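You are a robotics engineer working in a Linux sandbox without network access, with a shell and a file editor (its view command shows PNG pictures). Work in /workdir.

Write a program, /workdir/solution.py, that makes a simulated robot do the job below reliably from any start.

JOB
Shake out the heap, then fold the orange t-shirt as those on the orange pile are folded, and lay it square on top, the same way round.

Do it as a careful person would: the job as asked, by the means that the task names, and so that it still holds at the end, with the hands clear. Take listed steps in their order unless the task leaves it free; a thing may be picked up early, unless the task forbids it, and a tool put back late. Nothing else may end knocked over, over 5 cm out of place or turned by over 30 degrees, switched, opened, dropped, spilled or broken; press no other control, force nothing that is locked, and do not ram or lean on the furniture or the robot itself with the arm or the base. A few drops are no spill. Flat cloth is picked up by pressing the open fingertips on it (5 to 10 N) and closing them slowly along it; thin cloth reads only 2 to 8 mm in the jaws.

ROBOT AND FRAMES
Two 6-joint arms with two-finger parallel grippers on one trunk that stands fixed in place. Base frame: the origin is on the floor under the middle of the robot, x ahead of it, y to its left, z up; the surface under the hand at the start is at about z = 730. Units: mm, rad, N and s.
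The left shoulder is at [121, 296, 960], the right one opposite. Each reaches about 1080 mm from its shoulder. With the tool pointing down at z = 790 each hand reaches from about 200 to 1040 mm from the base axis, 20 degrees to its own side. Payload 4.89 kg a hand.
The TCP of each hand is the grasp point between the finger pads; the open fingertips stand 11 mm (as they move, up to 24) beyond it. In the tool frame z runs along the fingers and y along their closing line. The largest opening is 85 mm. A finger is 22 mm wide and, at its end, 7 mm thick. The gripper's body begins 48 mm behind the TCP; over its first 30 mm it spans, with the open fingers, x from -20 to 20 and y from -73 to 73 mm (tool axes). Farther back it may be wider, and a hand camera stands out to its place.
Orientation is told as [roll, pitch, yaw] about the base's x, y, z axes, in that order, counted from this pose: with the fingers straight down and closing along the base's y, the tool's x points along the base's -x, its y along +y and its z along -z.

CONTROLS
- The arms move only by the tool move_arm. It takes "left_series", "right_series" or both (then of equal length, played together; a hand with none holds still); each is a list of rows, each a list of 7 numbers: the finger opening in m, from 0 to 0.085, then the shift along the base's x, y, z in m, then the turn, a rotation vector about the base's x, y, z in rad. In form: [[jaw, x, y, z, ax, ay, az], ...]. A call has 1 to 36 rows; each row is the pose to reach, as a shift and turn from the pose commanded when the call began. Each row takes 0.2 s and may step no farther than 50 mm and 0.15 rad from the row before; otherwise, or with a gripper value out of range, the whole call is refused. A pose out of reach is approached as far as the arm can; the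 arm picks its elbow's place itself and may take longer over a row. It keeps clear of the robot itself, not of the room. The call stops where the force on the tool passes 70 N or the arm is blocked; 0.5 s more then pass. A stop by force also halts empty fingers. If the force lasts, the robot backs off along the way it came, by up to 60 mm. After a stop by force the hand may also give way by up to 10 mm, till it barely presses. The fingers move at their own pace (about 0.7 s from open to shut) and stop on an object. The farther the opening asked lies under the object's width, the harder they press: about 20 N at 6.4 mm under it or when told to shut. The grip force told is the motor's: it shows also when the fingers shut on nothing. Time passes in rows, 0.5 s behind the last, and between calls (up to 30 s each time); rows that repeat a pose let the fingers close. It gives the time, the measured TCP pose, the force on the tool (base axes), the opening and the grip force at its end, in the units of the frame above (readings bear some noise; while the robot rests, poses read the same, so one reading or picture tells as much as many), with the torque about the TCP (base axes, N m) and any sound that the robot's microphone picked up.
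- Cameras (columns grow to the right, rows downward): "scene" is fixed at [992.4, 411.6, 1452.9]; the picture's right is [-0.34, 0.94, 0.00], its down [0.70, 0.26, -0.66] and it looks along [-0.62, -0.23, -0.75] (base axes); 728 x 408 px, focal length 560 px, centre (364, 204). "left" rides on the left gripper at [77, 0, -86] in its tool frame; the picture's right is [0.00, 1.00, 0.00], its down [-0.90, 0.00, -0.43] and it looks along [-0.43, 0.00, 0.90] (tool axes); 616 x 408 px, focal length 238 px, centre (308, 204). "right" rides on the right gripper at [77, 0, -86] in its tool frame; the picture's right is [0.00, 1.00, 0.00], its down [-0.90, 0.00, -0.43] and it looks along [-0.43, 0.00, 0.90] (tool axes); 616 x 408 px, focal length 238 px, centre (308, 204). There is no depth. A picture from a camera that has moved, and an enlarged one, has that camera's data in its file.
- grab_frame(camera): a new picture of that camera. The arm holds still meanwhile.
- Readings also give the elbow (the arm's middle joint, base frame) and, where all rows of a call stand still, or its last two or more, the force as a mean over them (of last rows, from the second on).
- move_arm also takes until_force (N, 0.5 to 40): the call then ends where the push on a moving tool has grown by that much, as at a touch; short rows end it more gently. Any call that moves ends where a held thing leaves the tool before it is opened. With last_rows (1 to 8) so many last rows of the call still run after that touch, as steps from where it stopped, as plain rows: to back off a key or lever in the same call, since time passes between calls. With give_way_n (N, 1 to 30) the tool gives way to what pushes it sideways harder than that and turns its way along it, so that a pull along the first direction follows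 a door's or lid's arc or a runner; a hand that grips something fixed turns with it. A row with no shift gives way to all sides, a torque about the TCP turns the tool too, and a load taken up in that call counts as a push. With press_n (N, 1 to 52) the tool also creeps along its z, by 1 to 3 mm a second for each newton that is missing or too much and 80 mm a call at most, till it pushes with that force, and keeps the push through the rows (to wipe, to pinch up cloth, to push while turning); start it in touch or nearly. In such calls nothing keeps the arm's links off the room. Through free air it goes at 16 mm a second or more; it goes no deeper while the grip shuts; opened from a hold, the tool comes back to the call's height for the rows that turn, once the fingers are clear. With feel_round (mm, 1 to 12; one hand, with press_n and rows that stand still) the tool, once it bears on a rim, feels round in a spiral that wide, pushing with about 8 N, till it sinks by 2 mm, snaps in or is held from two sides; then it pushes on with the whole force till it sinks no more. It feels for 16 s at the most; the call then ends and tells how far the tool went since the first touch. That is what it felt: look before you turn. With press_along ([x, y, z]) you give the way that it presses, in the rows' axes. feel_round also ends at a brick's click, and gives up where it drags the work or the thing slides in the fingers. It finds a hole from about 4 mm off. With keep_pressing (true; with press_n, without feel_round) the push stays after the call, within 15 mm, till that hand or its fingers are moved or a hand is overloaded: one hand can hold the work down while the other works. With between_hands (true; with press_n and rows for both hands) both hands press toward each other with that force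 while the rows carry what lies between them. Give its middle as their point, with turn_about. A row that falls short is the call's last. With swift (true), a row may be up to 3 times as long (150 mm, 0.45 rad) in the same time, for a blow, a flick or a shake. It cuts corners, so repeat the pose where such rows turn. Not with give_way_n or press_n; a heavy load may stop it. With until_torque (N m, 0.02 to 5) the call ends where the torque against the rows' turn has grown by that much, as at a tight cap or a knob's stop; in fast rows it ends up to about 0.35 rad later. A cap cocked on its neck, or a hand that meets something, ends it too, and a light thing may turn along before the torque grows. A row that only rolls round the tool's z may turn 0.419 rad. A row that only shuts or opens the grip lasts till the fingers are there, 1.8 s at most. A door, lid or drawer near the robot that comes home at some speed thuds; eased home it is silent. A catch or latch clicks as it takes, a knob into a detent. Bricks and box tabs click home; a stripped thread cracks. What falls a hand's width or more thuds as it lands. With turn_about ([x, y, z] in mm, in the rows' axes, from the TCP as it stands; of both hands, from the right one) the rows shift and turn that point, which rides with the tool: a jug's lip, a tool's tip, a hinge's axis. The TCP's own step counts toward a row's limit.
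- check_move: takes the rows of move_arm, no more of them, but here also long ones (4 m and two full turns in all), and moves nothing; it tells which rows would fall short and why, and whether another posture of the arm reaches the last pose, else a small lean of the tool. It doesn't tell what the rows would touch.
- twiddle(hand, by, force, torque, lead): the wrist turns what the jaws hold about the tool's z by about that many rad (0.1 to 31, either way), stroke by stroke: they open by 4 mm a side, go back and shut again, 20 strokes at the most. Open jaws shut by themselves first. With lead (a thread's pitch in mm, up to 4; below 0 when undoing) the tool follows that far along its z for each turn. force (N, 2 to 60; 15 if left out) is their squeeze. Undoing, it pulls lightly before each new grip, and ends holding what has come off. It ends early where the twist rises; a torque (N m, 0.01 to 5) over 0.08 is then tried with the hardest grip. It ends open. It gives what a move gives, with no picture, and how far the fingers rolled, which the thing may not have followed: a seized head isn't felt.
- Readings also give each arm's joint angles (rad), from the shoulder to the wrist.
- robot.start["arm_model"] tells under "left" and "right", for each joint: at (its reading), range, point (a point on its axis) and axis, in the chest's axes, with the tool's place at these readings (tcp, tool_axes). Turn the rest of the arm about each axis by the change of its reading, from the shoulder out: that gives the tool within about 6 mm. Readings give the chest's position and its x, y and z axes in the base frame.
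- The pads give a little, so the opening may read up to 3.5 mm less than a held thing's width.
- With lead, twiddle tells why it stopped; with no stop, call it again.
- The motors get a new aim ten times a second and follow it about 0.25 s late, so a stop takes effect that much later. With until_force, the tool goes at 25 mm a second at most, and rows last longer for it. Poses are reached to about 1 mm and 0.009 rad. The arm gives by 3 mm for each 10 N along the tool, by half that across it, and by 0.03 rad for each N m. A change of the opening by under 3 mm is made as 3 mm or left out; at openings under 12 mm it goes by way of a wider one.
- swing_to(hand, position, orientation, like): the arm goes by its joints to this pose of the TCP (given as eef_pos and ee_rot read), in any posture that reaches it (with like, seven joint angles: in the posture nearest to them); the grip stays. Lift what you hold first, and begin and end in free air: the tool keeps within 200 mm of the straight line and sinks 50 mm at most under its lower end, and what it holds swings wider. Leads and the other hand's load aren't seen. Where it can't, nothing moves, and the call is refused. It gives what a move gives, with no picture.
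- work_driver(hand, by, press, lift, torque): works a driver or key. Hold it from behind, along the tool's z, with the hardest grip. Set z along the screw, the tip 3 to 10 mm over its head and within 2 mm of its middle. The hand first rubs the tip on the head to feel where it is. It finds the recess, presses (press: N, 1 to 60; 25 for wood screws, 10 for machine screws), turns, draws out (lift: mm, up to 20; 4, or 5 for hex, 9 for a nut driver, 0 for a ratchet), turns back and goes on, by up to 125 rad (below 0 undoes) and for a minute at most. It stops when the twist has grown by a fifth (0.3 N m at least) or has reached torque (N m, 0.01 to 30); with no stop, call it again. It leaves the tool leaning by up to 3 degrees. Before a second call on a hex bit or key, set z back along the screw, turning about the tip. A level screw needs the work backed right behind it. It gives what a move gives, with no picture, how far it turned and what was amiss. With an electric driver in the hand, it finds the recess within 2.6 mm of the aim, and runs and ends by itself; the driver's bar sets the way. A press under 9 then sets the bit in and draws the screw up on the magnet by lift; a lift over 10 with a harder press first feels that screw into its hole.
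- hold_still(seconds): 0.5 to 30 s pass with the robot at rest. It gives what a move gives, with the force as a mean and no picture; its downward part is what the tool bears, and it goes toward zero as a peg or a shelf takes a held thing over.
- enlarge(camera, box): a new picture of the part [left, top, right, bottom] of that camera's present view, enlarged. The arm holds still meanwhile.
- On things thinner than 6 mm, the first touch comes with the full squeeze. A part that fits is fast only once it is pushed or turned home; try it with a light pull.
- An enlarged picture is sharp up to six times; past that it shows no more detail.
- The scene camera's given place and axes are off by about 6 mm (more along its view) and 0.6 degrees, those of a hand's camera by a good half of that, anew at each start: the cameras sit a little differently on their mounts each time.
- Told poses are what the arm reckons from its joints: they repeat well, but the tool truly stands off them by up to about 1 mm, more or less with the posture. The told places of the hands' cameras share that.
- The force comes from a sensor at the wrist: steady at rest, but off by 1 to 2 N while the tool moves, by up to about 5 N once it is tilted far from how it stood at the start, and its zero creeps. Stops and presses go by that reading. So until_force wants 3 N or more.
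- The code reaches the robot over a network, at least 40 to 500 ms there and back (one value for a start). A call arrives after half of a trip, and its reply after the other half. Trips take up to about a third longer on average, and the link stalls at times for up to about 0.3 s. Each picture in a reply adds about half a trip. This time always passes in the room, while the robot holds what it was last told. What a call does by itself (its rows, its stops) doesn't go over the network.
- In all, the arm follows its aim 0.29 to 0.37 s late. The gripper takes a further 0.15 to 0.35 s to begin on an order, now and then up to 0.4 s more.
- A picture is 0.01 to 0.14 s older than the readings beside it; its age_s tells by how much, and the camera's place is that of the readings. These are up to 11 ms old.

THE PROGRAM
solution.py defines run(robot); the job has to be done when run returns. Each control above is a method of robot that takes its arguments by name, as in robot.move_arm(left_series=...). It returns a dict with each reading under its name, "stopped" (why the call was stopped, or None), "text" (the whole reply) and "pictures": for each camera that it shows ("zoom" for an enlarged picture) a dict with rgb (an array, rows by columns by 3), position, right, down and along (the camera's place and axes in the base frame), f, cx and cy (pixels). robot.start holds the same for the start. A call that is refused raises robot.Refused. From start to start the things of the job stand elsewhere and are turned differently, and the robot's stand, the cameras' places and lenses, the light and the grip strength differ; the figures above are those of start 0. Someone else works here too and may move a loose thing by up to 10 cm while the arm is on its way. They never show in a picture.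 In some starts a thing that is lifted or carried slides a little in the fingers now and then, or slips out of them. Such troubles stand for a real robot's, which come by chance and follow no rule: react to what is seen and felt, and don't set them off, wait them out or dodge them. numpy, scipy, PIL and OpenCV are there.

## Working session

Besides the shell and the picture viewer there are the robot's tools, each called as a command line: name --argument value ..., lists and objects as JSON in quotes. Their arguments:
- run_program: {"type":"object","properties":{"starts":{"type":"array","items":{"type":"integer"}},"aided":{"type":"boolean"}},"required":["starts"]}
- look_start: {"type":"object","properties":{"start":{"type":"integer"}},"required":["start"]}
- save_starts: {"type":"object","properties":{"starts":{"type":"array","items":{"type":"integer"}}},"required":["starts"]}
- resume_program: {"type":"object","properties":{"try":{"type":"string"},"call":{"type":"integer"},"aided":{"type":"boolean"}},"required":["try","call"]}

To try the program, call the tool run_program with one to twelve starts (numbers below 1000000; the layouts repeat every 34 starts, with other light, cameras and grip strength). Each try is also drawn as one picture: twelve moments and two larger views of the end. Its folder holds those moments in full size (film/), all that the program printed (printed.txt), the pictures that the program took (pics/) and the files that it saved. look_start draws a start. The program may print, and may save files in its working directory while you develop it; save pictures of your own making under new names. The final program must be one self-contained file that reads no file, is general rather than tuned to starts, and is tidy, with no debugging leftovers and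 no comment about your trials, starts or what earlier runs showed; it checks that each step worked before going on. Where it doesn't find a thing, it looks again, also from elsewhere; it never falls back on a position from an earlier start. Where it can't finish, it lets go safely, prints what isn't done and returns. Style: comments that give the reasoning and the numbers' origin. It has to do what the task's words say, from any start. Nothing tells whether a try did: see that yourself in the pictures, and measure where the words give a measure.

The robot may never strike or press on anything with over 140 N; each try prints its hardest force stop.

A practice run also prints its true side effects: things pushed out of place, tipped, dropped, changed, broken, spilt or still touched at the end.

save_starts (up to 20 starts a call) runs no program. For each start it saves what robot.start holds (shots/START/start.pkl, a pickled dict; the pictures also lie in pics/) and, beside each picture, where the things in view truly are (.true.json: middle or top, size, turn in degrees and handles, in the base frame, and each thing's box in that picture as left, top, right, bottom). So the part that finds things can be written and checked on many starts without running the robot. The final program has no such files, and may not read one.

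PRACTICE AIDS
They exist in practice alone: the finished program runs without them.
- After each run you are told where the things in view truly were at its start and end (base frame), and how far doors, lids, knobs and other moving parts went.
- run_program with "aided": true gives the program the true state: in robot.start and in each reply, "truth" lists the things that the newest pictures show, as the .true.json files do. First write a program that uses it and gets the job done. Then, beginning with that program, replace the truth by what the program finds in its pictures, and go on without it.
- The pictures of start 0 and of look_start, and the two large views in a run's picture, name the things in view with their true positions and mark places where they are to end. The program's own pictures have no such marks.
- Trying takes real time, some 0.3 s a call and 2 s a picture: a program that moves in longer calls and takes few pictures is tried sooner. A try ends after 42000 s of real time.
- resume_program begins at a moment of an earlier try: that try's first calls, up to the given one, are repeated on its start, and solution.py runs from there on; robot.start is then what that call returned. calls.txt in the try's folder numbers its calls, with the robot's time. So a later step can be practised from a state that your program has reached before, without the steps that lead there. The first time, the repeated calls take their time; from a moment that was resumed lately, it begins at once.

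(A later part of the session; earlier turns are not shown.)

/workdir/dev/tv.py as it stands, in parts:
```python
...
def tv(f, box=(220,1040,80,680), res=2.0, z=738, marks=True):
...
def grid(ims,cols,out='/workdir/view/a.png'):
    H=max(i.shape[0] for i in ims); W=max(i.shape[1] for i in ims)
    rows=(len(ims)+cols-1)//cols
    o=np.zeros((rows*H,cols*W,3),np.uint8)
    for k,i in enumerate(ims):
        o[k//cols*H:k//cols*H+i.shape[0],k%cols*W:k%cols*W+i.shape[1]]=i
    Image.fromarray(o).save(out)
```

View /workdir/view/b.png

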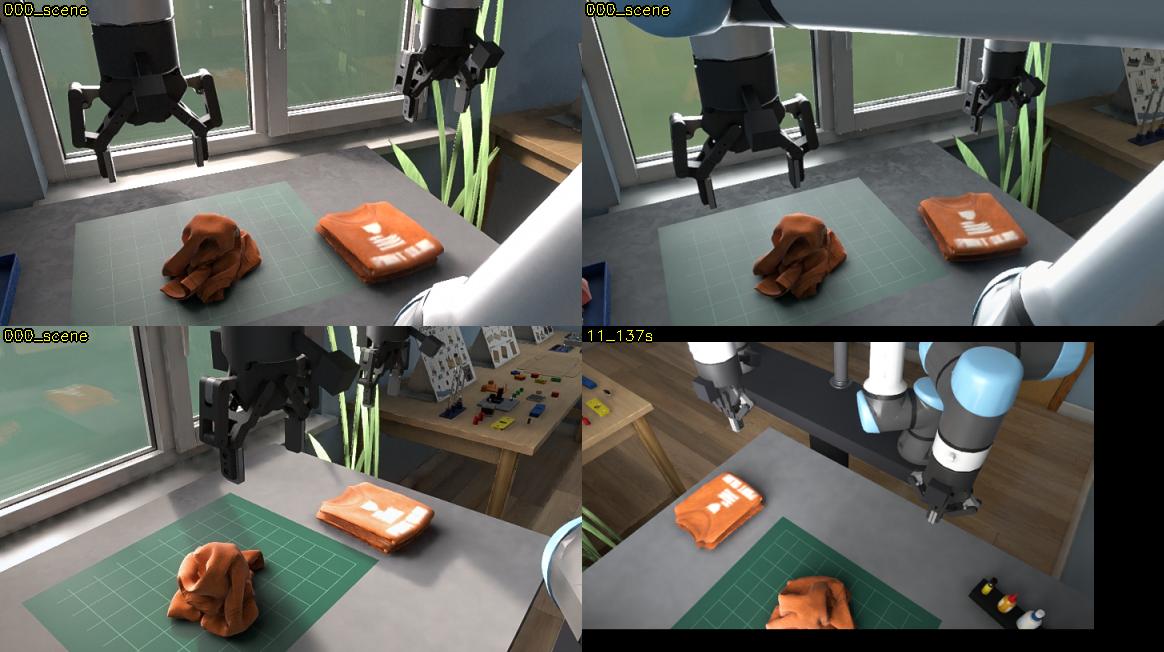

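```bash
cd /workdir; ls; ls dev runs; cat dev/lib.py
```

```text
dev
pics
runs
shots
solution.py
start0
view
dev:
caps.py
common.py
e1.py
e2.py
e3.py
e4.py
e5.py
fake.py
leaf.py
lib.py
mk.sh
mont.py
tile.py
tv.py
v1.py

runs:
003_start0
004_start1
004_start11
004_start12
004_start13
004_start17
004_start2
004_start25
004_start28
004_start32
004_start33
004_start6
004_start7
005_start0
005_start1
005_start10
005_start3
005_start5
005_start8
006_start0
006_start1
006_start10
006_start3
006_start8
006_start9
007_start0
008_start1
008_start10
008_start3
008_start9
import math, pickle, time
import numpy as np
import cv2
from PIL import Image
from scipy.spatial.transform import Rotation as Rot

HANDS = ("left", "right")
TABLE_Z = 730.0


def log(*a):
    with open("log.txt", "a") as f:
        print(*a, file=f)


def rpy(r, p, y):
    return Rot.from_euler("xyz", [r, p, y])


class Bot:
    def __init__(self, robot):
        self.r = robot
        self.last = robot.start
        self.pos = {h: np.array(self.last[h + "_eef_pos"], float) for h in HANDS}
        self.rot = {h: rpy(*self.last[h + "_ee_rot"]) for h in HANDS}
        self.jaw = {h: 85.0 if self.last[h + "_opening"] > 80 else (0.0 if self.last[h + "_finger_force"] > 5 else self.last[h + "_opening"]) for h in HANDS}
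        self.n = 0

    def sync(self, hands=HANDS):
        for h in hands:
            self.pos[h] = np.array(self.last[h + "_eef_pos"], float)
            self.rot[h] = rpy(*self.last[h + "_ee_rot"])

    def rows(self, paths, **kw):
        """paths: hand -> list of (pos, rot, jaw), absolute."""
        n = len(next(iter(paths.values())))
        for i in range(0, n, 36):
            args = {}
            for h, p in paths.items():
                args[h + "_series"] = [[float(j) / 1000] + [float(v) for v in (np.array(q) - self.pos[h]) / 1000] + [float(v) for v in (r * self.rot[h].inv()).as_rotvec()] for q, r, j in p[i:i + 36]]
            t = time.time()
            self.last = self.r.move_arm(**args, **kw)
            self.n += 1
            for h, p in paths.items():
                q, r, j = p[i:i + 36][-1]
                self.pos[h], self.rot[h], self.jaw[h] = np.array(q, float), r, j
            if self.last["stopped"] or "press_n" in kw or "until_force" in kw:
                self.sync(paths)
            for h in paths:
                if np.linalg.norm(self.pos[h] - self.last[h + "_eef_pos"]) > 6:
                    log("   short", h, self.pos[h], self.last[h + "_eef_pos"])
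                    self.sync([h])
            log("call", self.n, "t=%.1f" % self.last["clock"], "real %.1f" % (time.time() - t), self.last["stopped"], *["%s %s o=%.1f F=%s" % (h[0], self.last[h + "_eef_pos"], self.last[h + "_opening"], self.last[h + "_contact_force"]) for h in paths])
            if self.last["stopped"]:
                break
        return self.last

    def plan(self, ways, step=45.0, turn=0.14):
        """ways: list of dict hand -> (pos, rot or None, jaw or None) [, 'step', 'n']"""
        hands = [h for h in HANDS if any(h in w for w in ways)]
        cur = {h: (self.pos[h], self.rot[h], self.jaw[h]) for h in hands}
        paths = {h: [] for h in hands}
        for w in ways:
            tgt = {}
            n = w.get("n", 1)
            for h in hands:
                g = tuple(w.get(h, ())) + (None, None, None)
                tgt[h] = (cur[h][0] if g[0] is None else np.array(g[0], float), cur[h][1] if g[1] is None else g[1], cur[h][2] if g[2] is None else g[2])
                n = max(n, math.ceil(np.linalg.norm(tgt[h][0] - cur[h][0]) / w.get("step", step) - 1e-9), math.ceil((tgt[h][1] * cur[h][1].inv()).magnitude() / w.get("turn", turn) - 1e-9))
            for h in hands:
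                rv = (tgt[h][1] * cur[h][1].inv()).as_rotvec()
                for k in range(1, n + 1):
                    f = k / n
                    paths[h].append((cur[h][0] + f * (tgt[h][0] - cur[h][0]), Rot.from_rotvec(rv * f) * cur[h][1], cur[h][2] + f * (tgt[h][2] - cur[h][2])))
            cur = tgt
        return paths

    def go(self, *ways, step=45.0, turn=0.14, **kw):
        return self.rows(self.plan(ways, step, turn), **kw)

    def snap(self, cam, name=None):
        t = time.time()
        r = self.r.grab_frame(camera=cam)
        self.n += 1
        p = r["pictures"][cam]
        p["truth"] = r.get("truth")
        if name:
            pickle.dump(p, open(name + ".pkl", "wb"))
        tr = [x for x in (r.get("truth") or []) if x["name"] == "orange t-shirt"]
        log("snap", self.n, cam, name, "real %.1f" % (time.time() - t), [(x["own_corners"], x["neck"], x["lies_open"]) for x in tr[:1]])
        return p


def project(cam, P):
    d = np.asarray(P, float) - cam["position"]
    z = d @ cam["along"]
    return np.stack([cam["cx"] + cam["f"] * (d @ cam["right"]) / z - 0.5, cam["cy"] + cam["f"] * (d @ cam["down"]) / z - 0.5], -1)


def ray(cam, uv):
    uv = np.asarray(uv, float)
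    return cam["along"] + ((uv[..., :1] + 0.5 - cam["cx"]) * cam["right"] + (uv[..., 1:] + 0.5 - cam["cy"]) * cam["down"]) / cam["f"]


def on_plane(cam, uv, z):
    d = ray(cam, uv)
    return cam["position"] + d * (z - cam["position"][2]) / d[..., 2:]


X0, X1, Y0, Y1, RES = 150.0, 1100.0, -320.0, 1060.0, 2.0


def topview(cam, z=TABLE_Z + 3, img=None, res=RES):
    """rows = x, columns = y"""
    x, y = np.meshgrid(np.arange(X0, X1, res), np.arange(Y0, Y1, res), indexing="ij")
    uv = project(cam, np.stack([x, y, np.full_like(x, z)], -1)).astype(np.float32)
    return cv2.remap(cam["rgb"] if img is None else img, uv[..., 0], uv[..., 1], cv2.INTER_LINEAR)


def orange(rgb):
    f = cv2.GaussianBlur(rgb, (0, 0), 0.8).astype(np.float32)
    r, g, b = f[..., 0], f[..., 1], f[..., 2]
    return (r > 28) & (r - b > 0.42 * r) & (g - b > 0.10 * (r - b)) & (r - g > 0.2 * (r - b))


def xy(rc):
    return np.array([X0, Y0]) + RES * np.asarray(rc, float)


def rc(p):
    return (np.asarray(p, float)[..., :2] - np.array([X0, Y0])) / RES


def tip_ext(jaw):
    return 24.0 - 13.0 * (jaw / 85.0) ** 2.2


def tool(yaw, tilt=0.0):
    """yaw about z, then leaning so that the fingers point toward the yaw's heading (tilt > 0)"""
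    return Rot.from_euler("z", yaw) * Rot.from_euler("y", -tilt)


def wrap(a, period=2 * math.pi):
    return (a + period / 2) % period - period / 2


BASE = {"left": np.array([60.0, 420.0, 960.0]), "right": np.array([60.0, -420.0, 960.0])}


def unit(v):
    v = np.asarray(v, float)
    return v / max(np.linalg.norm(v), 1e-9)


def arm_slack(hand, pos, rot):
    """mm by which the arm could stretch farther, and its heading"""
    z = rot.apply([0, 0, -1.0])
    d = np.asarray(pos) - 242 * z - BASE[hand]
    r = math.hypot(d[0], d[1])
    if r < 175:
        return r - 175, 0.0
    head = math.atan2(d[1], d[0]) + math.asin(134 / r) * (1 if hand == "left" else -1)
    d = d + 100 * unit(np.cross([-math.sin(head), math.cos(head), 0], z))
    return 817 - math.hypot(d[0] * math.cos(head) + d[1] * math.sin(head), d[2]), head


def lean(hand, pos, rot, spare=25.0):
    d = np.asarray(pos)[:2] - BASE[hand][:2]
    if np.linalg.norm(d) < 400:
        return rot
    axis = unit([d[1], -d[0], 0])
    for a in np.arange(0, 1.3, 0.02):
        r = Rot.from_rotvec(axis * a) * rot
        if arm_slack(hand, pos, r)[0] >= spare:
            return r
    return r


def grasp_rot(hand, p, close_dir, near_yaw=None):
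    """tool pose for a pinch at p closing about along close_dir"""
    want = math.atan2(close_dir[1], close_dir[0]) - math.pi / 2
    best = None
    for dy in np.arange(-math.pi, math.pi, math.pi / 36):
        yaw = wrap(want + dy)
        for tilt in (0, 0.1, 0.2, 0.3, 0.4, 0.5, 0.6, -0.1, -0.2, -0.3, -0.4, -0.5, -0.6):
            r = tool(yaw, tilt)
            s, head = arm_slack(hand, [p[0], p[1], TABLE_Z + 24] - 0 * r.apply([0, 0, -1.0]), r)
            if s < 20 or abs(wrap(yaw - head)) > 2.6:
                continue
            cost = 2 * abs(wrap(dy, math.pi)) + 1.5 * abs(tilt) + 0.1 * abs(wrap(yaw - (head if near_yaw is None else near_yaw)))
            if best is None or cost < best[0]:
                best = (cost, yaw, tilt)
    return None if best is None else best[1:]


def fly(b, *ways, step=100.0, turn=0.3, **kw):
    """swift rows, leaning the tool outward where the reach needs it"""
    fine = b.plan(ways, step, turn)
    out = {h: [] for h in fine}
    prev = {h: (b.pos[h], b.rot[h], b.jaw[h]) for h in fine}
    for k in range(len(next(iter(fine.values())))):
        nxt = {h: (fine[h][k][0], lean(h, *fine[h][k][:2]), fine[h][k][2]) for h in fine}
        n = max(1, max(math.ceil((nxt[h][1] * prev[h][1].inv()).magnitude() / 0.42) for h in fine))
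        for h in fine:
            rv = (nxt[h][1] * prev[h][1].inv()).as_rotvec()
            for i in range(1, n + 1):
                out[h].append((prev[h][0] + (nxt[h][0] - prev[h][0]) * i / n, Rot.from_rotvec(rv * i / n) * prev[h][1], nxt[h][2]))
        prev = nxt
    return b.rows(out, swift=True, **kw)


def yaw_ways(b, h, yaw0, yaw1):
    return tool((yaw0 + yaw1) / 2)


def pinch(b, spec, jaw=40, force=7, high=110):
    """spec: hand -> (xy, rot)"""
    def at(h, up):
        p, r = spec[h]
        return np.array([p[0], p[1], TABLE_Z + up + 11 * abs(r.apply([1.0, 0, 0])[2])]) - r.apply([0, 0, -1.0]) * tip_ext(jaw)
    def half(h):
        # turn by way of the arm's heading side, never through the wrist's stop
        y0, y1 = (math.atan2(*r.apply([0, 1.0, 0])[[1, 0]]) - math.pi / 2 for r in (b.rot[h], spec[h][1]))
        head = arm_slack(h, at(h, high), spec[h][1])[1]
        return tool(head + (wrap(y0 - head) + wrap(y1 - head)) / 2)
    fly(b, {h: ((b.pos[h] + at(h, high)) / 2, half(h), jaw) for h in spec}, {h: (at(h, high), spec[h][1], jaw) for h in spec}, {h: (at(h, 35),) for h in spec}, {h: (at(h, 12),) for h in spec}, step=120, turn=0.4)
    paths = {h: [] for h in spec}
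    for j in [jaw] * 4 + [jaw * 0.5, 0]:
        for h in spec:
            paths[h].append((b.pos[h], b.rot[h], j))
    b.rows(paths, press_n=force)


def series(b, paths):
    return {h + "_series": [[float(j) / 1000] + [float(v) for v in (np.array(q) - b.pos[h]) / 1000] + [float(v) for v in (r * b.rot[h].inv()).as_rotvec()] for q, r, j in p] for h, p in paths.items()}
```

```bash
cd /workdir; cat dev/common.py; cat dev/e4.py; cat dev/mk.sh; cat dev/fake.py; cat dev/caps.py; cat dev/tv.py
```

```text
from scipy import ndimage as ndi

def shirt_mask(cam, pile, z=738):
    m = topview(cam, z, orange(cam["rgb"]).astype(np.uint8) * 255) > 127
    x, y = np.meshgrid(np.arange(X0, X1, RES), np.arange(Y0, Y1, RES), indexing="ij")
    m &= (x > pile["x0"] + 5) & (x < pile["x0"] + 790) & (y > pile["yc"] - 480) & (y < pile["yc"] + 340)
    a = math.radians(pile["yaw"])
    u = (x - pile["c"][0]) * math.cos(a) + (y - pile["c"][1]) * math.sin(a)
    v = -(x - pile["c"][0]) * math.sin(a) + (y - pile["c"][1]) * math.cos(a)
    m &= ~((abs(u) < 120) & (abs(v) < 145))
    m = ndi.binary_opening(m, iterations=1)
    lab, n = ndi.label(m)
    return ndi.binary_fill_holes(lab == 1 + np.argmax(ndi.sum(m, lab, range(1, n + 1))))

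def tee(cam):
    return [t for t in cam["truth"] if t["name"] == "orange t-shirt"][0]

def tip_of(P, ref):
    tip = P[np.argmax(np.linalg.norm(P - ref, axis=1))]
    return tip, unit(tip - P[np.linalg.norm(P - tip, axis=1) < 45].mean(0))

def setup(robot):
    T = robot.start["truth"]
    top = max([t for t in T if t["name"].startswith("folded")], key=lambda t: t["centre"][2])
    heap = [t for t in T if t["name"] == "orange t-shirt"][0]
    x0 = 220 + 50 * round((heap["centre"][0] - 655) / 50)
    pile = dict(c=top["centre"], yaw=top["yaw"], x0=x0, yc=heap["centre"][1])
    a = math.radians(top["yaw"] + 90)
    pile["edge"] = top["centre"][1] + 8 + 95 * math.cos(a) + 115 * abs(math.sin(a))
    return pile

def look(b, S, name, zoom=False):
    x0, yc = S["x0"], S["edge"] + 175
    ways = []
    up = {h: (b.pos[h] + [0, 0, 70],) for h in HANDS if b.pos[h][2] < 850}
    if up:
        ways.append(up)
    ways.append({"left": ([x0 + 400, yc, 1200], rpy(0, 0.44, 0), 85), "right": ([x0 + 130, yc - 480, 1000], tool(0.5), 40)})
    fly(b, *ways, step=130, turn=0.4)
    cam = b.snap("left", name)
    if zoom:
        z = b.r.enlarge(camera="left", box=[128, 20, 488, 260])["pictures"]["zoom"]
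        z["truth"] = cam["truth"]
        pickle.dump(z, open(name + "z.pkl", "wb"))
    return cam

def shake(b, hands, at):
    ways = [{"n": 1}]
    for k in range(2):
        ways += [{h: (at[h] - [0, 0, 130],) for h in hands}, {h: (at[h],) for h in hands}]
    return [dict(w, step=140) for w in ways] + [{"n": 1}]

def spread(b, S, yaws, hang, tag, known=None):
    """both hands hold the cloth at the table: lift, stretch, shake, lay toward the robot"""
    x0, yc = S["x0"], S["edge"] + 175
    pl, pr = b.pos["left"][:2], b.pos["right"][:2]
    d0 = np.linalg.norm(pl - pr)
    ang = math.atan2(*(pl - pr)[::-1])
    mid0 = (pl + pr) / 2
    d = d0 - 15 if known is None else min(d0, known) - 15
    top = TABLE_Z + hang + 90
    mid1 = np.array([x0 + 70 + hang + 40, yc])
    def pose(mid, a, d, z):
        e = np.array([math.cos(a), math.sin(a)]) * d / 2
        return {"left": ([*(mid + e), z], tool(yaws["left"] + a - ang)), "right": ([*(mid - e), z], tool(yaws["right"] + a - ang))}
    ways = [{h: (b.pos[h] + [0, 0, 40],) for h in HANDS}, pose(mid0, ang, d, 950)]
    for f in (0.25, 0.5, 0.75, 1):
        ways.append(pose(mid0 + f * (mid1 - mid0), ang + f * (math.pi / 2 - ang), d, 950 + (top - 950) * min(1, 1.5 * f)))
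    fly(b, *ways, {"n": 2}, step=90)
    if known is None:
        b.go({"right": (b.pos["right"] - [0, 140, 0],)}, step=10, until_force=3.5)
    else:
        b.go({"right": (b.pos["right"] - [0, max(0, known - 40 - d), 0],)}, step=45)
        b.go({"right": (b.pos["right"] - [0, 100, 0],)}, step=10, until_force=3.5)
    d = np.linalg.norm(b.pos["left"] - b.pos["right"])
    log("taut at", d, "from", d0, b.last["text"][:200].replace("\n", "; "), b.last["left_contact_force"], b.last["right_contact_force"])
    d -= 12
    P = pose(mid1, math.pi / 2, d, top)
    at = {h: np.array(P[h][0]) for h in HANDS}
    fly(b, P, *shake(b, HANDS, at), {"n": 2}, step=90)
    b.snap("left", tag + "_hl"); b.snap("scene", tag + "_hs")
    end = np.array([x0 + 70, yc])
    fly(b, pose(mid1 - [10, 0], math.pi / 2, d, TABLE_Z + hang + 20), pose(end + [40, 0], math.pi / 2, d, TABLE_Z + 50), dict(pose(end, math.pi / 2, d, TABLE_Z + 36), step=30), step=60)
    b.go({h: (None, None, 36) for h in HANDS})

def run(robot):
    b = Bot(robot)
    S = setup(robot)
    x0, yc = S["x0"], S["edge"] + 175
    log(S)
    cam = look(b, S, "top0")
    P = xy(np.argwhere(shirt_mask(cam, S)))
    c = P.mean(0)
    tip, out = tip_of(P, c)
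    yl, tl = grasp_rot("left", tip, out)
    pinch(b, {"left": (tip - 10 * out, tool(yl, tl))})
    p = b.pos["left"]
    hi = np.array([x0 + 130, yc - 60, 1380])
    end = np.array([x0 + 650, yc + 90, 775])
    # the tail is to leave the jaws along their closing line, as it entered them
    along = math.atan2(*(end - hi)[[1, 0]])
    yl2 = yl + wrap(along - math.atan2(out[1], out[0]))
    if abs(yl2) > 2.4:
        yl2 -= math.copysign(math.pi, yl2)
    fly(b, {"left": (p + [0, 0, 60],), "step": 35}, {"left": ([(c[0] + hi[0]) / 2, yc, 1100], tool((yl + yl2) / 2))}, {"left": (hi, tool(yl2))}, *shake(b, ["left"], {"left": hi}), {"n": 1},
        {"left": (hi - [0, 0, 90],)}, {"left": (end,), "right": ([x0 + 260, yc - 150, 1020], rpy(0, 0.44, 0), 85), "step": 70}, step=90)
    cam = b.snap("right", "cone")
    P = xy(np.argwhere(shirt_mask(cam, S)))
    tip, out = tip_of(P, end[:2])
    log("cone length", np.linalg.norm(tip - end[:2]))
    yr, tr = grasp_rot("right", tip, out)
    pinch(b, {"right": (tip - 10 * out, tool(yr, tr))})
    spread(b, S, {"left": yl2, "right": yr}, 340, "tri")
    for k in range(3):
        cam = look(b, S, "lay%d" % k, True)
        t = tee(cam)
        if k == 2 or t["lies_open"] > 0.95:
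            break
        P = xy(np.argwhere(shirt_mask(cam, S)))
        s = sorted([np.array(q[:2]) for q in t["own_corners"][2:]], key=lambda q: q[1] + 0.3 * q[0])
        spec, yaws = {}, {}
        for h, q in zip(("right", "left"), s):
            out = unit(q - P[np.linalg.norm(P - q, axis=1) < 50].mean(0))
            g = grasp_rot(h, q, out, 0.0)
            if g is None:
                log("out of reach", h, q)
                return
            yaws[h] = g[0]
            spec[h] = (q - 10 * out, tool(*g))
        pinch(b, spec)
        spread(b, S, yaws, 400, "open%d" % k, 460)
#!/bin/bash
cat /workdir/dev/lib.py "$@" > /workdir/solution.py
"""A stand-in robot that only checks rows for legality and reach, to catch bugs before a costly run."""
import sys, pickle, json, os, numpy as np, importlib.util, copy
from scipy.spatial.transform import Rotation as Rot
class Fake:
    class Refused(Exception): pass
    def __init__(self, start, pics, sol):
        self.start = pickle.load(open(f'/workdir/shots/{start}/start.pkl','rb'))
        th={}
        for c in ('scene','left','right'):
            for t in json.load(open(f'/workdir/shots/{start}/pics/000_{c}.true.json'))['things']: th[(t['name'],tuple(t['centre']))]=t
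        self.start['truth']=list(th.values())
        self.s={k:copy.deepcopy(v) for k,v in self.start.items() if k!='pictures'}
        self.pics=list(pics); self.sol=sol
    def reply(self, **kw):
        r=copy.deepcopy(self.s); r['pictures']={}; r.update(kw); return r
    def move_arm(self, left_series=None, right_series=None, swift=False, **kw):
        n=0
        for h,ser in (('left',left_series),('right',right_series)):
            if ser is None: continue
            assert 1<=len(ser)<=36; n=len(ser)
            p0=np.array(self.s[h+'_eef_pos']); r0=Rot.from_euler('xyz',self.s[h+'_ee_rot'])
            pp,pr=np.zeros(3),Rot.identity(); prevq=None
            for i,row in enumerate(ser):
                assert 0<=row[0]<=0.085+1e-9,row
                p=np.array(row[1:4])*1000; r=Rot.from_rotvec(row[4:])
                assert np.linalg.norm(p-pp)<=(150 if swift else 50),('step',np.linalg.norm(p-pp))
                assert (r*pr.inv()).magnitude()<=(0.45 if swift else 0.15),('turn',(r*pr.inv()).magnitude())
                s,head=self.sol.arm_slack(h,p0+p,r*r0)
                y=(r*r0).apply([0,1.,0]); q=self.sol.wrap(np.arctan2(y[1],y[0])-np.pi/2-head)
                if s<5 or abs(q)>2.95 or (prevq is not None and abs(q-prevq)>2): print('REACH',h,i,(p0+p).round(),round(s),round(q,2))
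                prevq=q
                pp,pr=p,r
            if 'until_force' in kw: pp=pp*0.3
            self.s[h+'_eef_pos']=list((p0+pp).round(1)); self.s[h+'_ee_rot']=list((pr*r0).as_euler('xyz')); self.s[h+'_opening']=max(ser[-1][0]*1000,4)
        if left_series and right_series: assert len(left_series)==len(right_series)
        self.s['clock']+=n*0.2+0.8
        return self.reply()
    def grab_frame(self, camera):
        f=self.pics.pop(0) if len(self.pics)>1 else self.pics[0]
        p=pickle.load(open(f,'rb')); self.lastpic=p
        return self.reply(pictures={camera:p},truth=p.get('truth'))
    def enlarge(self,camera,box):
        return self.reply(pictures={'zoom':dict(self.lastpic)})
def load():
    spec=importlib.util.spec_from_file_location('sol','/workdir/solution.py'); m=importlib.util.module_from_spec(spec); spec.loader.exec_module(m); return m
def go(start,pics):
    os.makedirs('/tmp/fk',exist_ok=True); os.chdir('/tmp/fk')
    if os.path.exists('log.txt'): os.remove('log.txt')
    m=load(); r=Fake(start,['/workdir/runs/'+p for p in pics],m); m.run(r); print('clock',r.s['clock'])
import sys; sys.path.insert(0,'/workdir/dev')
from lib import *
import glob,re
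def skeleton(hand,pos,rot):
    z=rot.apply([0,0,-1.0]); pos=np.asarray(pos,float)
    S0=BASE[hand]; W2=pos-242*z; d=W2-S0; r=max(math.hypot(d[0],d[1]),135)
    sg=1 if hand=='left' else -1
    head=math.atan2(d[1],d[0])+math.asin(134/r)*sg
    f=np.array([math.cos(head),math.sin(head),0]); a=sg*np.array([f[1],-f[0],0])
    W1=W2+100*unit(np.cross([-f[1],f[0],0],z))
    u,v=(W1-S0)@f,W1[2]-S0[2]; L=min(math.hypot(u,v),816.9)
    up=math.atan2(v,u)+math.acos(np.clip((425**2+L*L-392**2)/(2*425*L),-1,1))
    E=S0+425*(math.cos(up)*f+[0,0,math.sin(up)])
    cam=pos+rot.apply([-77,0,86.]); y=rot.apply([0,1.,0])
    return dict(base=(S0-[0,0,160],S0),sh=(S0,S0+138*a),upper=(S0+138*a,E+138*a),elbow=(E+138*a,E+7*a),fore=(E+7*a,W1-127*a),w1=(W1-127*a,W1),w2=(W1,W2),tool=(W2,pos-110*z),jaw=(pos-65*z-35*y,pos-65*z+35*y),tip=(pos-50*z,pos+10*z),cam=(cam,cam))
def segd(A,B):
    t=np.linspace(0,1,13)[:,None]
    P=A[0]+t*(A[1]-A[0]); e=B[1]-B[0]
    s=np.clip((P-B[0])@e/max(e@e,1e-9),0,1)[:,None]
    return np.linalg.norm(P-B[0]-s*e,axis=1).min()
if __name__=='__main__':
    D=[d for f in glob.glob('runs/008*/probe.pkl') for d in pickle.load(open(f,'rb'))]
    print('elbow err',np.max([np.linalg.norm(skeleton(d['h'],d['hp'],Rot.from_rotvec(d['hr']))['upper'][1]-d['elbow']) for d in D]))
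    names=list(skeleton('left',[500,400,800],tool(0)))
    X=[];own=[]
    for d in D:
        m=re.search(r'\(row (\d+): ([^;]*); short by ([\d.]+)',d['text'])
        if not m or int(m[1])<3: continue
        k=int(m[1])-1; p=d['path'][k]-unit(d['path'][k]-d['path'][k-1])*min(float(m[3]),10)
        B=skeleton(d['o'],p,Rot.from_rotvec(d['r']))
        if 'other arm' in m[2]:
            A=skeleton(d['h'],d['hp'],Rot.from_rotvec(d['hr']))
            X.append([[segd(A[i],B[j]) for j in names] for i in names])
        elif 'body' in m[2]:
            own.append((d['o'],p.round(),[[segd(B[i],B[j]) for j in names[5:]] for i in names[:3]],d['r']))
    X=np.array(X); print(X.shape)
    from scipy.optimize import least_squares
    def res(r): return (X-r[:,None]-r[None,:]).reshape(len(X),-1).min(1)
    r0=np.array([80,80,75,75,60,60,60,60,45,25,45.])
    s=least_squares(lambda r: np.r_[res(r),0.15*(r-r0)],r0,loss='soft_l1',f_scale=5)
    print(dict(zip(names,s.x.round())),np.percentile(res(s.x),[0,2,10,50,90,98,100]).round())
    r=s.x
    for o,p,M,rv in own:
        M=np.array(M)-r[:3,None]-r[None,5:]; i,j=np.unravel_index(M.argmin(),M.shape)
        if M.min()>25 or M.min()<-15: print(o,p,names[i],names[5+j],round(M.min()),end=' | ')
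    print(np.percentile([ (np.array(M)-r[:3,None]-r[None,5:]).min() for o,p,M,rv in own],[0,10,25,50,75,90,100]).round())
import sys; sys.path.insert(0,'/workdir/dev')
from lib import *
import os
def tv(f, box=(220,1040,80,680), res=2.0, z=738, marks=True):
    c=pickle.load(open(f,'rb'))
    t=topview(c,z,res=res)
    def px(p): return (int((p[1]-Y0)/res),int((p[0]-X0)/res))
    tr=[x for x in (c.get('truth') or []) if x['name']=='orange t-shirt']
    if tr and marks:
        for p,col in zip(tr[0]['own_corners']+[tr[0]['neck']],[(255,0,255),(255,0,255),(0,255,255),(0,255,255),(0,0,255)]):
            cv2.circle(t,px(p),5,col,1)
    t=t[int((box[0]-X0)/res):int((box[1]-X0)/res),int((box[2]-Y0)/res):int((box[3]-Y0)/res)].copy()
    cv2.putText(t,f.split('start')[-1][:-4]+(' %.2f'%tr[0]['lies_open'] if tr else ''),(5,15),0,0.5,(255,255,0),1)
    return t
def grid(ims,cols,out='/workdir/view/a.png'):
    H=max(i.shape[0] for i in ims); W=max(i.shape[1] for i in ims)
    rows=(len(ims)+cols-1)//cols
    o=np.zeros((rows*H,cols*W,3),np.uint8)
    for k,i in enumerate(ims):
        o[k//cols*H:k//cols*H+i.shape[0],k%cols*W:k%cols*W+i.shape[1]]=i
    Image.fromarray(o).save(out)
```

```bash
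cd /workdir; python -c "
import sys; sys.path.insert(0,'dev')
from tv import *
import glob
fs=['runs/006_start3/'+n+'.pkl' for n in ('top0','cone','lay0','lay1','lay2')]
ims=[tv(f,box=(220,1060,-200,760),res=2) for f in fs if os.path.exists(f)]
grid(ims,3)
"; cat runs/006_start3/log.txt | cut -c1-260 | head -80; ls runs/006_start3 runs/006_start3/film; cat shots/0/pics/000_scene.true.json | head -150
```

```text
{'c': [589.0, 0.0, 761.0], 'yaw': -89.0, 'x0': 220, 'yc': 418.0, 'edge': 104.99255778014476}
call 1 t=1.8 real 3.1 None l [619.9, 279.7, 1199.9] o=85.1 F=[-0.1, 0.1, 0.2] r [349.7, -200.0, 999.8] o=40.9 F=[-0.2, -0.3, -0.5]
snap 2 left top0 real 0.9 [([[590.0, 410.0, 732.0], [647.0, 421.0, 731.0], [694.0, 321.0, 731.0], [608.0, 494.0, 731.0]], [750.0, 395.0, 732.0], 0.2)]
call 3 t=4.1 real 13.5 None l [589.2, 490.2, 764.6] o=39.5 F=[-0.1, -0.1, 0.8]
call 4 t=8.6 real 153.8 None l [589.4, 490.5, 760.3] o=4.0 F=[-0.6, -0.8, 7.7]
call 5 t=15.4 real 190.1 None l [868.9, 370.4, 772.7] o=3.6 F=[-0.5, -0.4, 0.2] r [479.8, 129.9, 1020.4] o=85.1 F=[-0.6, 0.1, -0.8]
snap 6 right cone real 3.3 [([[646.0, 378.0, 732.0], [526.0, 312.0, 736.0], [520.0, 232.0, 736.0], [870.0, 360.0, 733.0]], [744.0, 295.0, 731.0], 0.34)]
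cone length 382.75065653532755
call 7 t=18.0 real 62.9 None r [519.5, 242.8, 763.9] o=40.5 F=[0.3, 0.4, 0.0]
call 8 t=25.5 real 216.4 None r [520.6, 242.9, 759.1] o=4.0 F=[2.2, 1.2, 7.1]
call 9 t=28.8 real 79.3 None l [669.4, 458.6, 1156.7] o=3.2 F=[0.1, -0.8, -0.2] r [669.7, 100.7, 1156.3] o=3.6 F=[0.0, -0.1, -0.8]
call 10 t=31.8 real 59.9 stopped in row 6 (right hand): the force on the tool changed by as much as was asked; the commanded pose now lies on the row's line, as far along as the tool got r [668.9, 53.5, 1155.7] o=4.0 F=[0.2, 2.8, -0.8]
taut at 404.9152965234285 from 371.79682387441045 clock: 31.8; left_eef_pos: [669.6, 456.7, 1156.6]; left_ee_rot: [0.0, 0.002, -0.07]; left_contact_force: [-0.4, -3.3, -0.1]; left_ft_torque: [0.0, -0.06, -0.06]; left_opening: 3.2; left_finger_force: 30.5; l [-
call 11 t=34.3 real 52.0 None l [669.5, 475.2, 1156.7] o=3.2 F=[-0.5, -1.6, -0.4] r [670.4, 83.8, 1160.3] o=4.0 F=[0.0, 1.2, -0.6]
snap 12 left tri_hl real 2.1 [([[638.0, 310.0, 928.0], [648.0, 58.0, 1072.0], [682.0, 82.0, 1134.0], [662.0, 492.0, 1104.0]], [693.0, 309.0, 1004.0], 0.22)]
snap 13 scene tri_hs real 3.0 [([[639.0, 311.0, 927.0], [651.0, 58.0, 1072.0], [682.0, 82.0, 1134.0], [662.0, 492.0, 1103.0]], [693.0, 309.0, 1004.0], 0.23)]
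   short left [290.         476.45020604 766.        ] [325.6, 475.6, 775.6]
   short right [290.          83.53490952 766.        ] [309.8, 83.6, 773.7]
call 14 t=37.5 real 55.0 None l [325.6, 475.6, 775.6] o=3.2 F=[0.2, -1.7, 0.7] r [309.8, 83.6, 773.7] o=4.0 F=[0.7, 2.1, -0.3]
call 15 t=39.0 real 25.3 None l [325.7, 475.4, 775.4] o=36.5 F=[0.3, -0.6, 0.8] r [309.8, 83.6, 773.6] o=35.5 F=[0.3, 0.3, -0.2]
call 16 t=41.4 real 14.5 None l [619.0, 280.1, 1200.2] o=85.1 F=[-0.6, 0.3, -0.1] r [350.5, -199.8, 999.7] o=38.8 F=[-0.3, -0.1, -0.8]
snap 17 left lay0 real 1.3 [([[458.0, 290.0, 732.0], [323.0, 76.0, 745.0], [309.0, 93.0, 742.0], [345.0, 507.0, 731.0]], [441.0, 306.0, 757.0], 0.39)]
call 18 t=44.1 real 14.6 None l [345.4, 497.2, 764.2] o=40.1 F=[-0.3, -0.3, 0.6] r [310.5, 102.8, 763.4] o=38.8 F=[0.1, 0.5, 0.4]
call 19 t=48.6 real 118.5 None r [310.8, 104.2, 760.5] o=3.6 F=[1.0, 3.4, 6.3] l [345.0, 496.2, 760.0] o=3.6 F=[0.2, -3.6, 6.9]
call 20 t=52.0 real 82.6 None l [730.0, 469.5, 1217.8] o=3.6 F=[-0.5, -0.4, 0.0] r [729.2, 89.1, 1216.4] o=3.2 F=[0.5, 0.3, -0.5]
call 21 t=52.9 real 24.3 None r [729.6, 48.5, 1216.2] o=3.6 F=[0.4, 3.6, -0.9]
call 22 t=55.2 real 52.8 stopped in row 4 (right hand): the force on the tool changed by as much as was asked; the commanded pose now lies on the row's line, as far along as the tool got r [728.0, 21.4, 1216.1] o=3.6 F=[-0.2, 5.0, -0.5]
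taut at 447.8585345821837 from 393.48905956836967 clock: 55.2; left_eef_pos: [730.0, 464.8, 1217.8]; left_ee_rot: [-0.009, 0.007, 0.143]; left_contact_force: [0.4, -5.6, -0.1]; left_ft_torque: [-0.15, -0.01, 0.02]; left_opening: 3.6; left_finger_force: 30. [0.
call 23 t=58.0 real 58.1 None l [730.0, 494.6, 1218.0] o=3.6 F=[0.3, -3.5, 0.0] r [731.2, 62.0, 1220.5] o=3.2 F=[0.2, 3.7, -0.5]
snap 24 left open0_hl real 2.1 [([[746.0, 272.0, 1018.0], [753.0, 62.0, 1201.0], [732.0, 62.0, 1211.0], [730.0, 497.0, 1189.0]], [797.0, 276.0, 1122.0], 0.28)]
snap 25 scene open0_hs real 2.9 [([[739.0, 271.0, 1019.0], [753.0, 62.0, 1201.0], [732.0, 62.0, 1211.0], [730.0, 497.0, 1189.0]], [802.0, 277.0, 1125.0], 0.27)]
   short left [290.         497.92182507 766.        ] [319.2, 494.2, 773.8]
   short right [290.          62.06329049 766.        ] [312.1, 61.4, 774.2]
call 26 t=61.3 real 68.9 None l [319.2, 494.2, 773.8] o=3.6 F=[-0.2, -4.6, 0.8] r [312.1, 61.4, 774.2] o=3.2 F=[0.4, 4.9, 0.0]
call 27 t=63.1 real 35.1 None l [319.0, 494.2, 773.6] o=35.5 F=[0.1, 0.0, 0.3] r [311.6, 61.4, 774.1] o=36.5 F=[-0.2, -0.1, -0.4]
call 28 t=65.2 real 18.1 None l [620.9, 280.8, 1200.8] o=85.1 F=[-0.6, 0.2, 0.7] r [349.1, -200.8, 998.9] o=39.1 F=[0.0, 0.6, -0.5]
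snap 29 left lay1 real 1.2 [([[493.0, 307.0, 732.0], [328.0, 53.0, 738.0], [308.0, 49.0, 745.0], [326.0, 511.0, 739.0]], [431.0, 281.0, 736.0], 0.47)]
call 30 t=67.9 real 8.6 None l [324.1, 503.0, 764.2] o=39.5 F=[-0.3, 0.1, 0.9] r [308.1, 58.0, 762.6] o=39.1 F=[0.0, 0.1, 0.3]
call 31 t=75.7 real 170.1 None r [309.1, 59.4, 757.7] o=2.9 F=[-0.6, 1.9, 6.7] l [324.4, 502.1, 757.6] o=3.6 F=[-0.4, -1.3, 6.7]
call 32 t=79.0 real 69.9 None l [730.1, 494.5, 1217.7] o=3.6 F=[-0.5, -0.3, 0.2] r [729.4, 64.4, 1216.4] o=2.9 F=[0.0, 0.3, -0.7]
call 33 t=79.9 real 15.0 None r [729.3, 64.6, 1216.5] o=2.9 F=[-0.2, 0.4, -0.6]
call 34 t=82.5 real 39.3 stopped in row 5 (right hand): the force on the tool changed by as much as was asked; the commanded pose now lies on the row's line, as far along as the tool got r [729.1, 27.2, 1217.1] o=2.9 F=[0.3, 2.3, -0.3]
taut at 466.7845889978358 from 442.96431007475087 clock: 82.5; left_eef_pos: [730.2, 493.0, 1217.3]; left_ee_rot: [0.002, -0.005, -0.234]; left_contact_force: [-0.7, -3.0, -0.3]; left_ft_torque: [-0.04, -0.11, 0.01]; left_opening: 3.6; left_finger_force: 3 [-0
call 35 t=85.5 real 53.7 None l [730.4, 506.9, 1217.4] o=3.6 F=[-0.1, -1.4, -0.1] r [730.6, 52.6, 1219.8] o=2.9 F=[0.0, 1.5, -0.7]
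snap 36 left open1_hl real 1.7 [([[722.0, 463.0, 913.0], [725.0, 167.0, 886.0], [738.0, 54.0, 1204.0], [733.0, 508.0, 1199.0]], [794.0, 283.0, 1123.0], 0.23)]
snap 37 scene open1_hs real 2.9 [([[721.0, 462.0, 912.0], [724.0, 166.0, 886.0], [738.0, 54.0, 1204.0], [733.0, 507.0, 1200.0]], [801.0, 282.0, 1128.0], 0.24)]
   short left [290.         507.38485228 766.        ] [320.0, 506.7, 774.4]
   short right [290.          52.60026328 766.        ] [309.6, 52.5, 772.7]
call 38 t=88.8 real 63.5 None l [320.0, 506.7, 774.4] o=3.6 F=[-0.4, -1.8, 0.7] r [309.6, 52.5, 772.7] o=2.9 F=[-0.2, 1.8, 0.1]
call 39 t=90.3 real 19.3 None l [320.7, 506.7, 774.3] o=36.5 F=[-0.2, -0.1, -0.1] r [310.7, 52.9, 772.8] o=35.5 F=[0.1, -0.4, -0.1]
call 40 t=92.4 real 6.0 None l [620.0, 280.3, 1199.7] o=85.1 F=[-0.5, 0.1, 0.0] r [350.4, -199.6, 999.9] o=39.5 F=[-0.5, -0.5, 0.2]
snap 41 left lay2 real 1.4 [([[572.0, 467.0, 737.0], [594.0, 156.0, 737.0], [308.0, 53.0, 742.0], [326.0, 518.0, 743.0]], [408.0, 283.0, 736.0], 0.67)]
runs/006_start3:
calls.txt
cone.pkl
film
film.png
lay0.pkl
lay0z.pkl
lay1.pkl
lay1z.pkl
lay2.pkl
lay2z.pkl
log.txt
open0_hl.pkl
open0_hs.pkl
open1_hl.pkl
open1_hs.pkl
pics
printed.txt
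solution.py
top0.pkl
tri_hl.pkl
tri_hs.pkl

runs/006_start3/film:
00_0s.png
01_9s.png
02_25s.png
03_32s.png
04_34s.png
05_49s.png
06_55s.png
07_65s.png
08_76s.png
09_82s.png
10_92s.png
11_93s.png
{"time_s": 0.0, "things": [{"name": "orange t-shirt", "centre": [652.0, 344.0, 763.0], "corners": [[556.0, 382.0, 732.0], [631.0, 250.0, 739.0], [750.0, 308.0, 747.0], [643.0, 471.0, 747.0]], "top_z": 844.0, "own_corners": [[647.0, 300.0, 731.0], [641.0, 355.0, 732.0], [646.0, 460.0, 731.0], [715.0, 317.0, 733.0]], "lies_open": 0.18, "neck": [649.0, 377.0, 782.0], "box": [330, 300, 492, 408]}, {"name": "folded orange t-shirt", "centre": [588.0, -11.0, 761.0], "size": [189.0, 229.0, 21.0], "yaw": -98.0, "tilt": 0, "foot_top_z": [751.0, 772.0], "box": [107, 185, 273, 317]}, {"name": "folded orange t-shirt", "centre": [598.0, -15.0, 740.0], "size": [189.0, 229.0, 21.0], "yaw": -100.0, "tilt": 0, "foot_top_z": [728.0, 752.0], "box": [112, 228, 277, 329]}, {"name": "round brush", "centre": [409.0, 679.0, 781.0], "size": [16.0, 16.0, 92.0], "yaw": -91.0, "tilt": 0, "foot_top_z": [735.0, 827.0], "box": [659, 259, 690, 294]}, {"name": "rod oil bottle", "centre": [409.0, 729.0, 786.0], "size": [27.0, 27.0, 102.0], "yaw": -91.0, "tilt": 0, "foot_top_z": [735.0, 837.0], "box": [691, 268, 728, 308]}, {"name": "sheet cleaner bottle", "centre": [410.0, 783.0, 789.0], "size": [33.0, 33.0, 108.0], "yaw": -91.0, "tilt": 0, "foot_top_z": [735.0, 843.0]}, {"name": "caddy", "centre": [410.0, 757.0, 746.0], "size": [200.0, 52.0, 32.0], "yaw": -91.0, "tilt": 0, "foot_top_z": [730.0, 762.0], "box": [641, 271, 728, 335]}]}
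```

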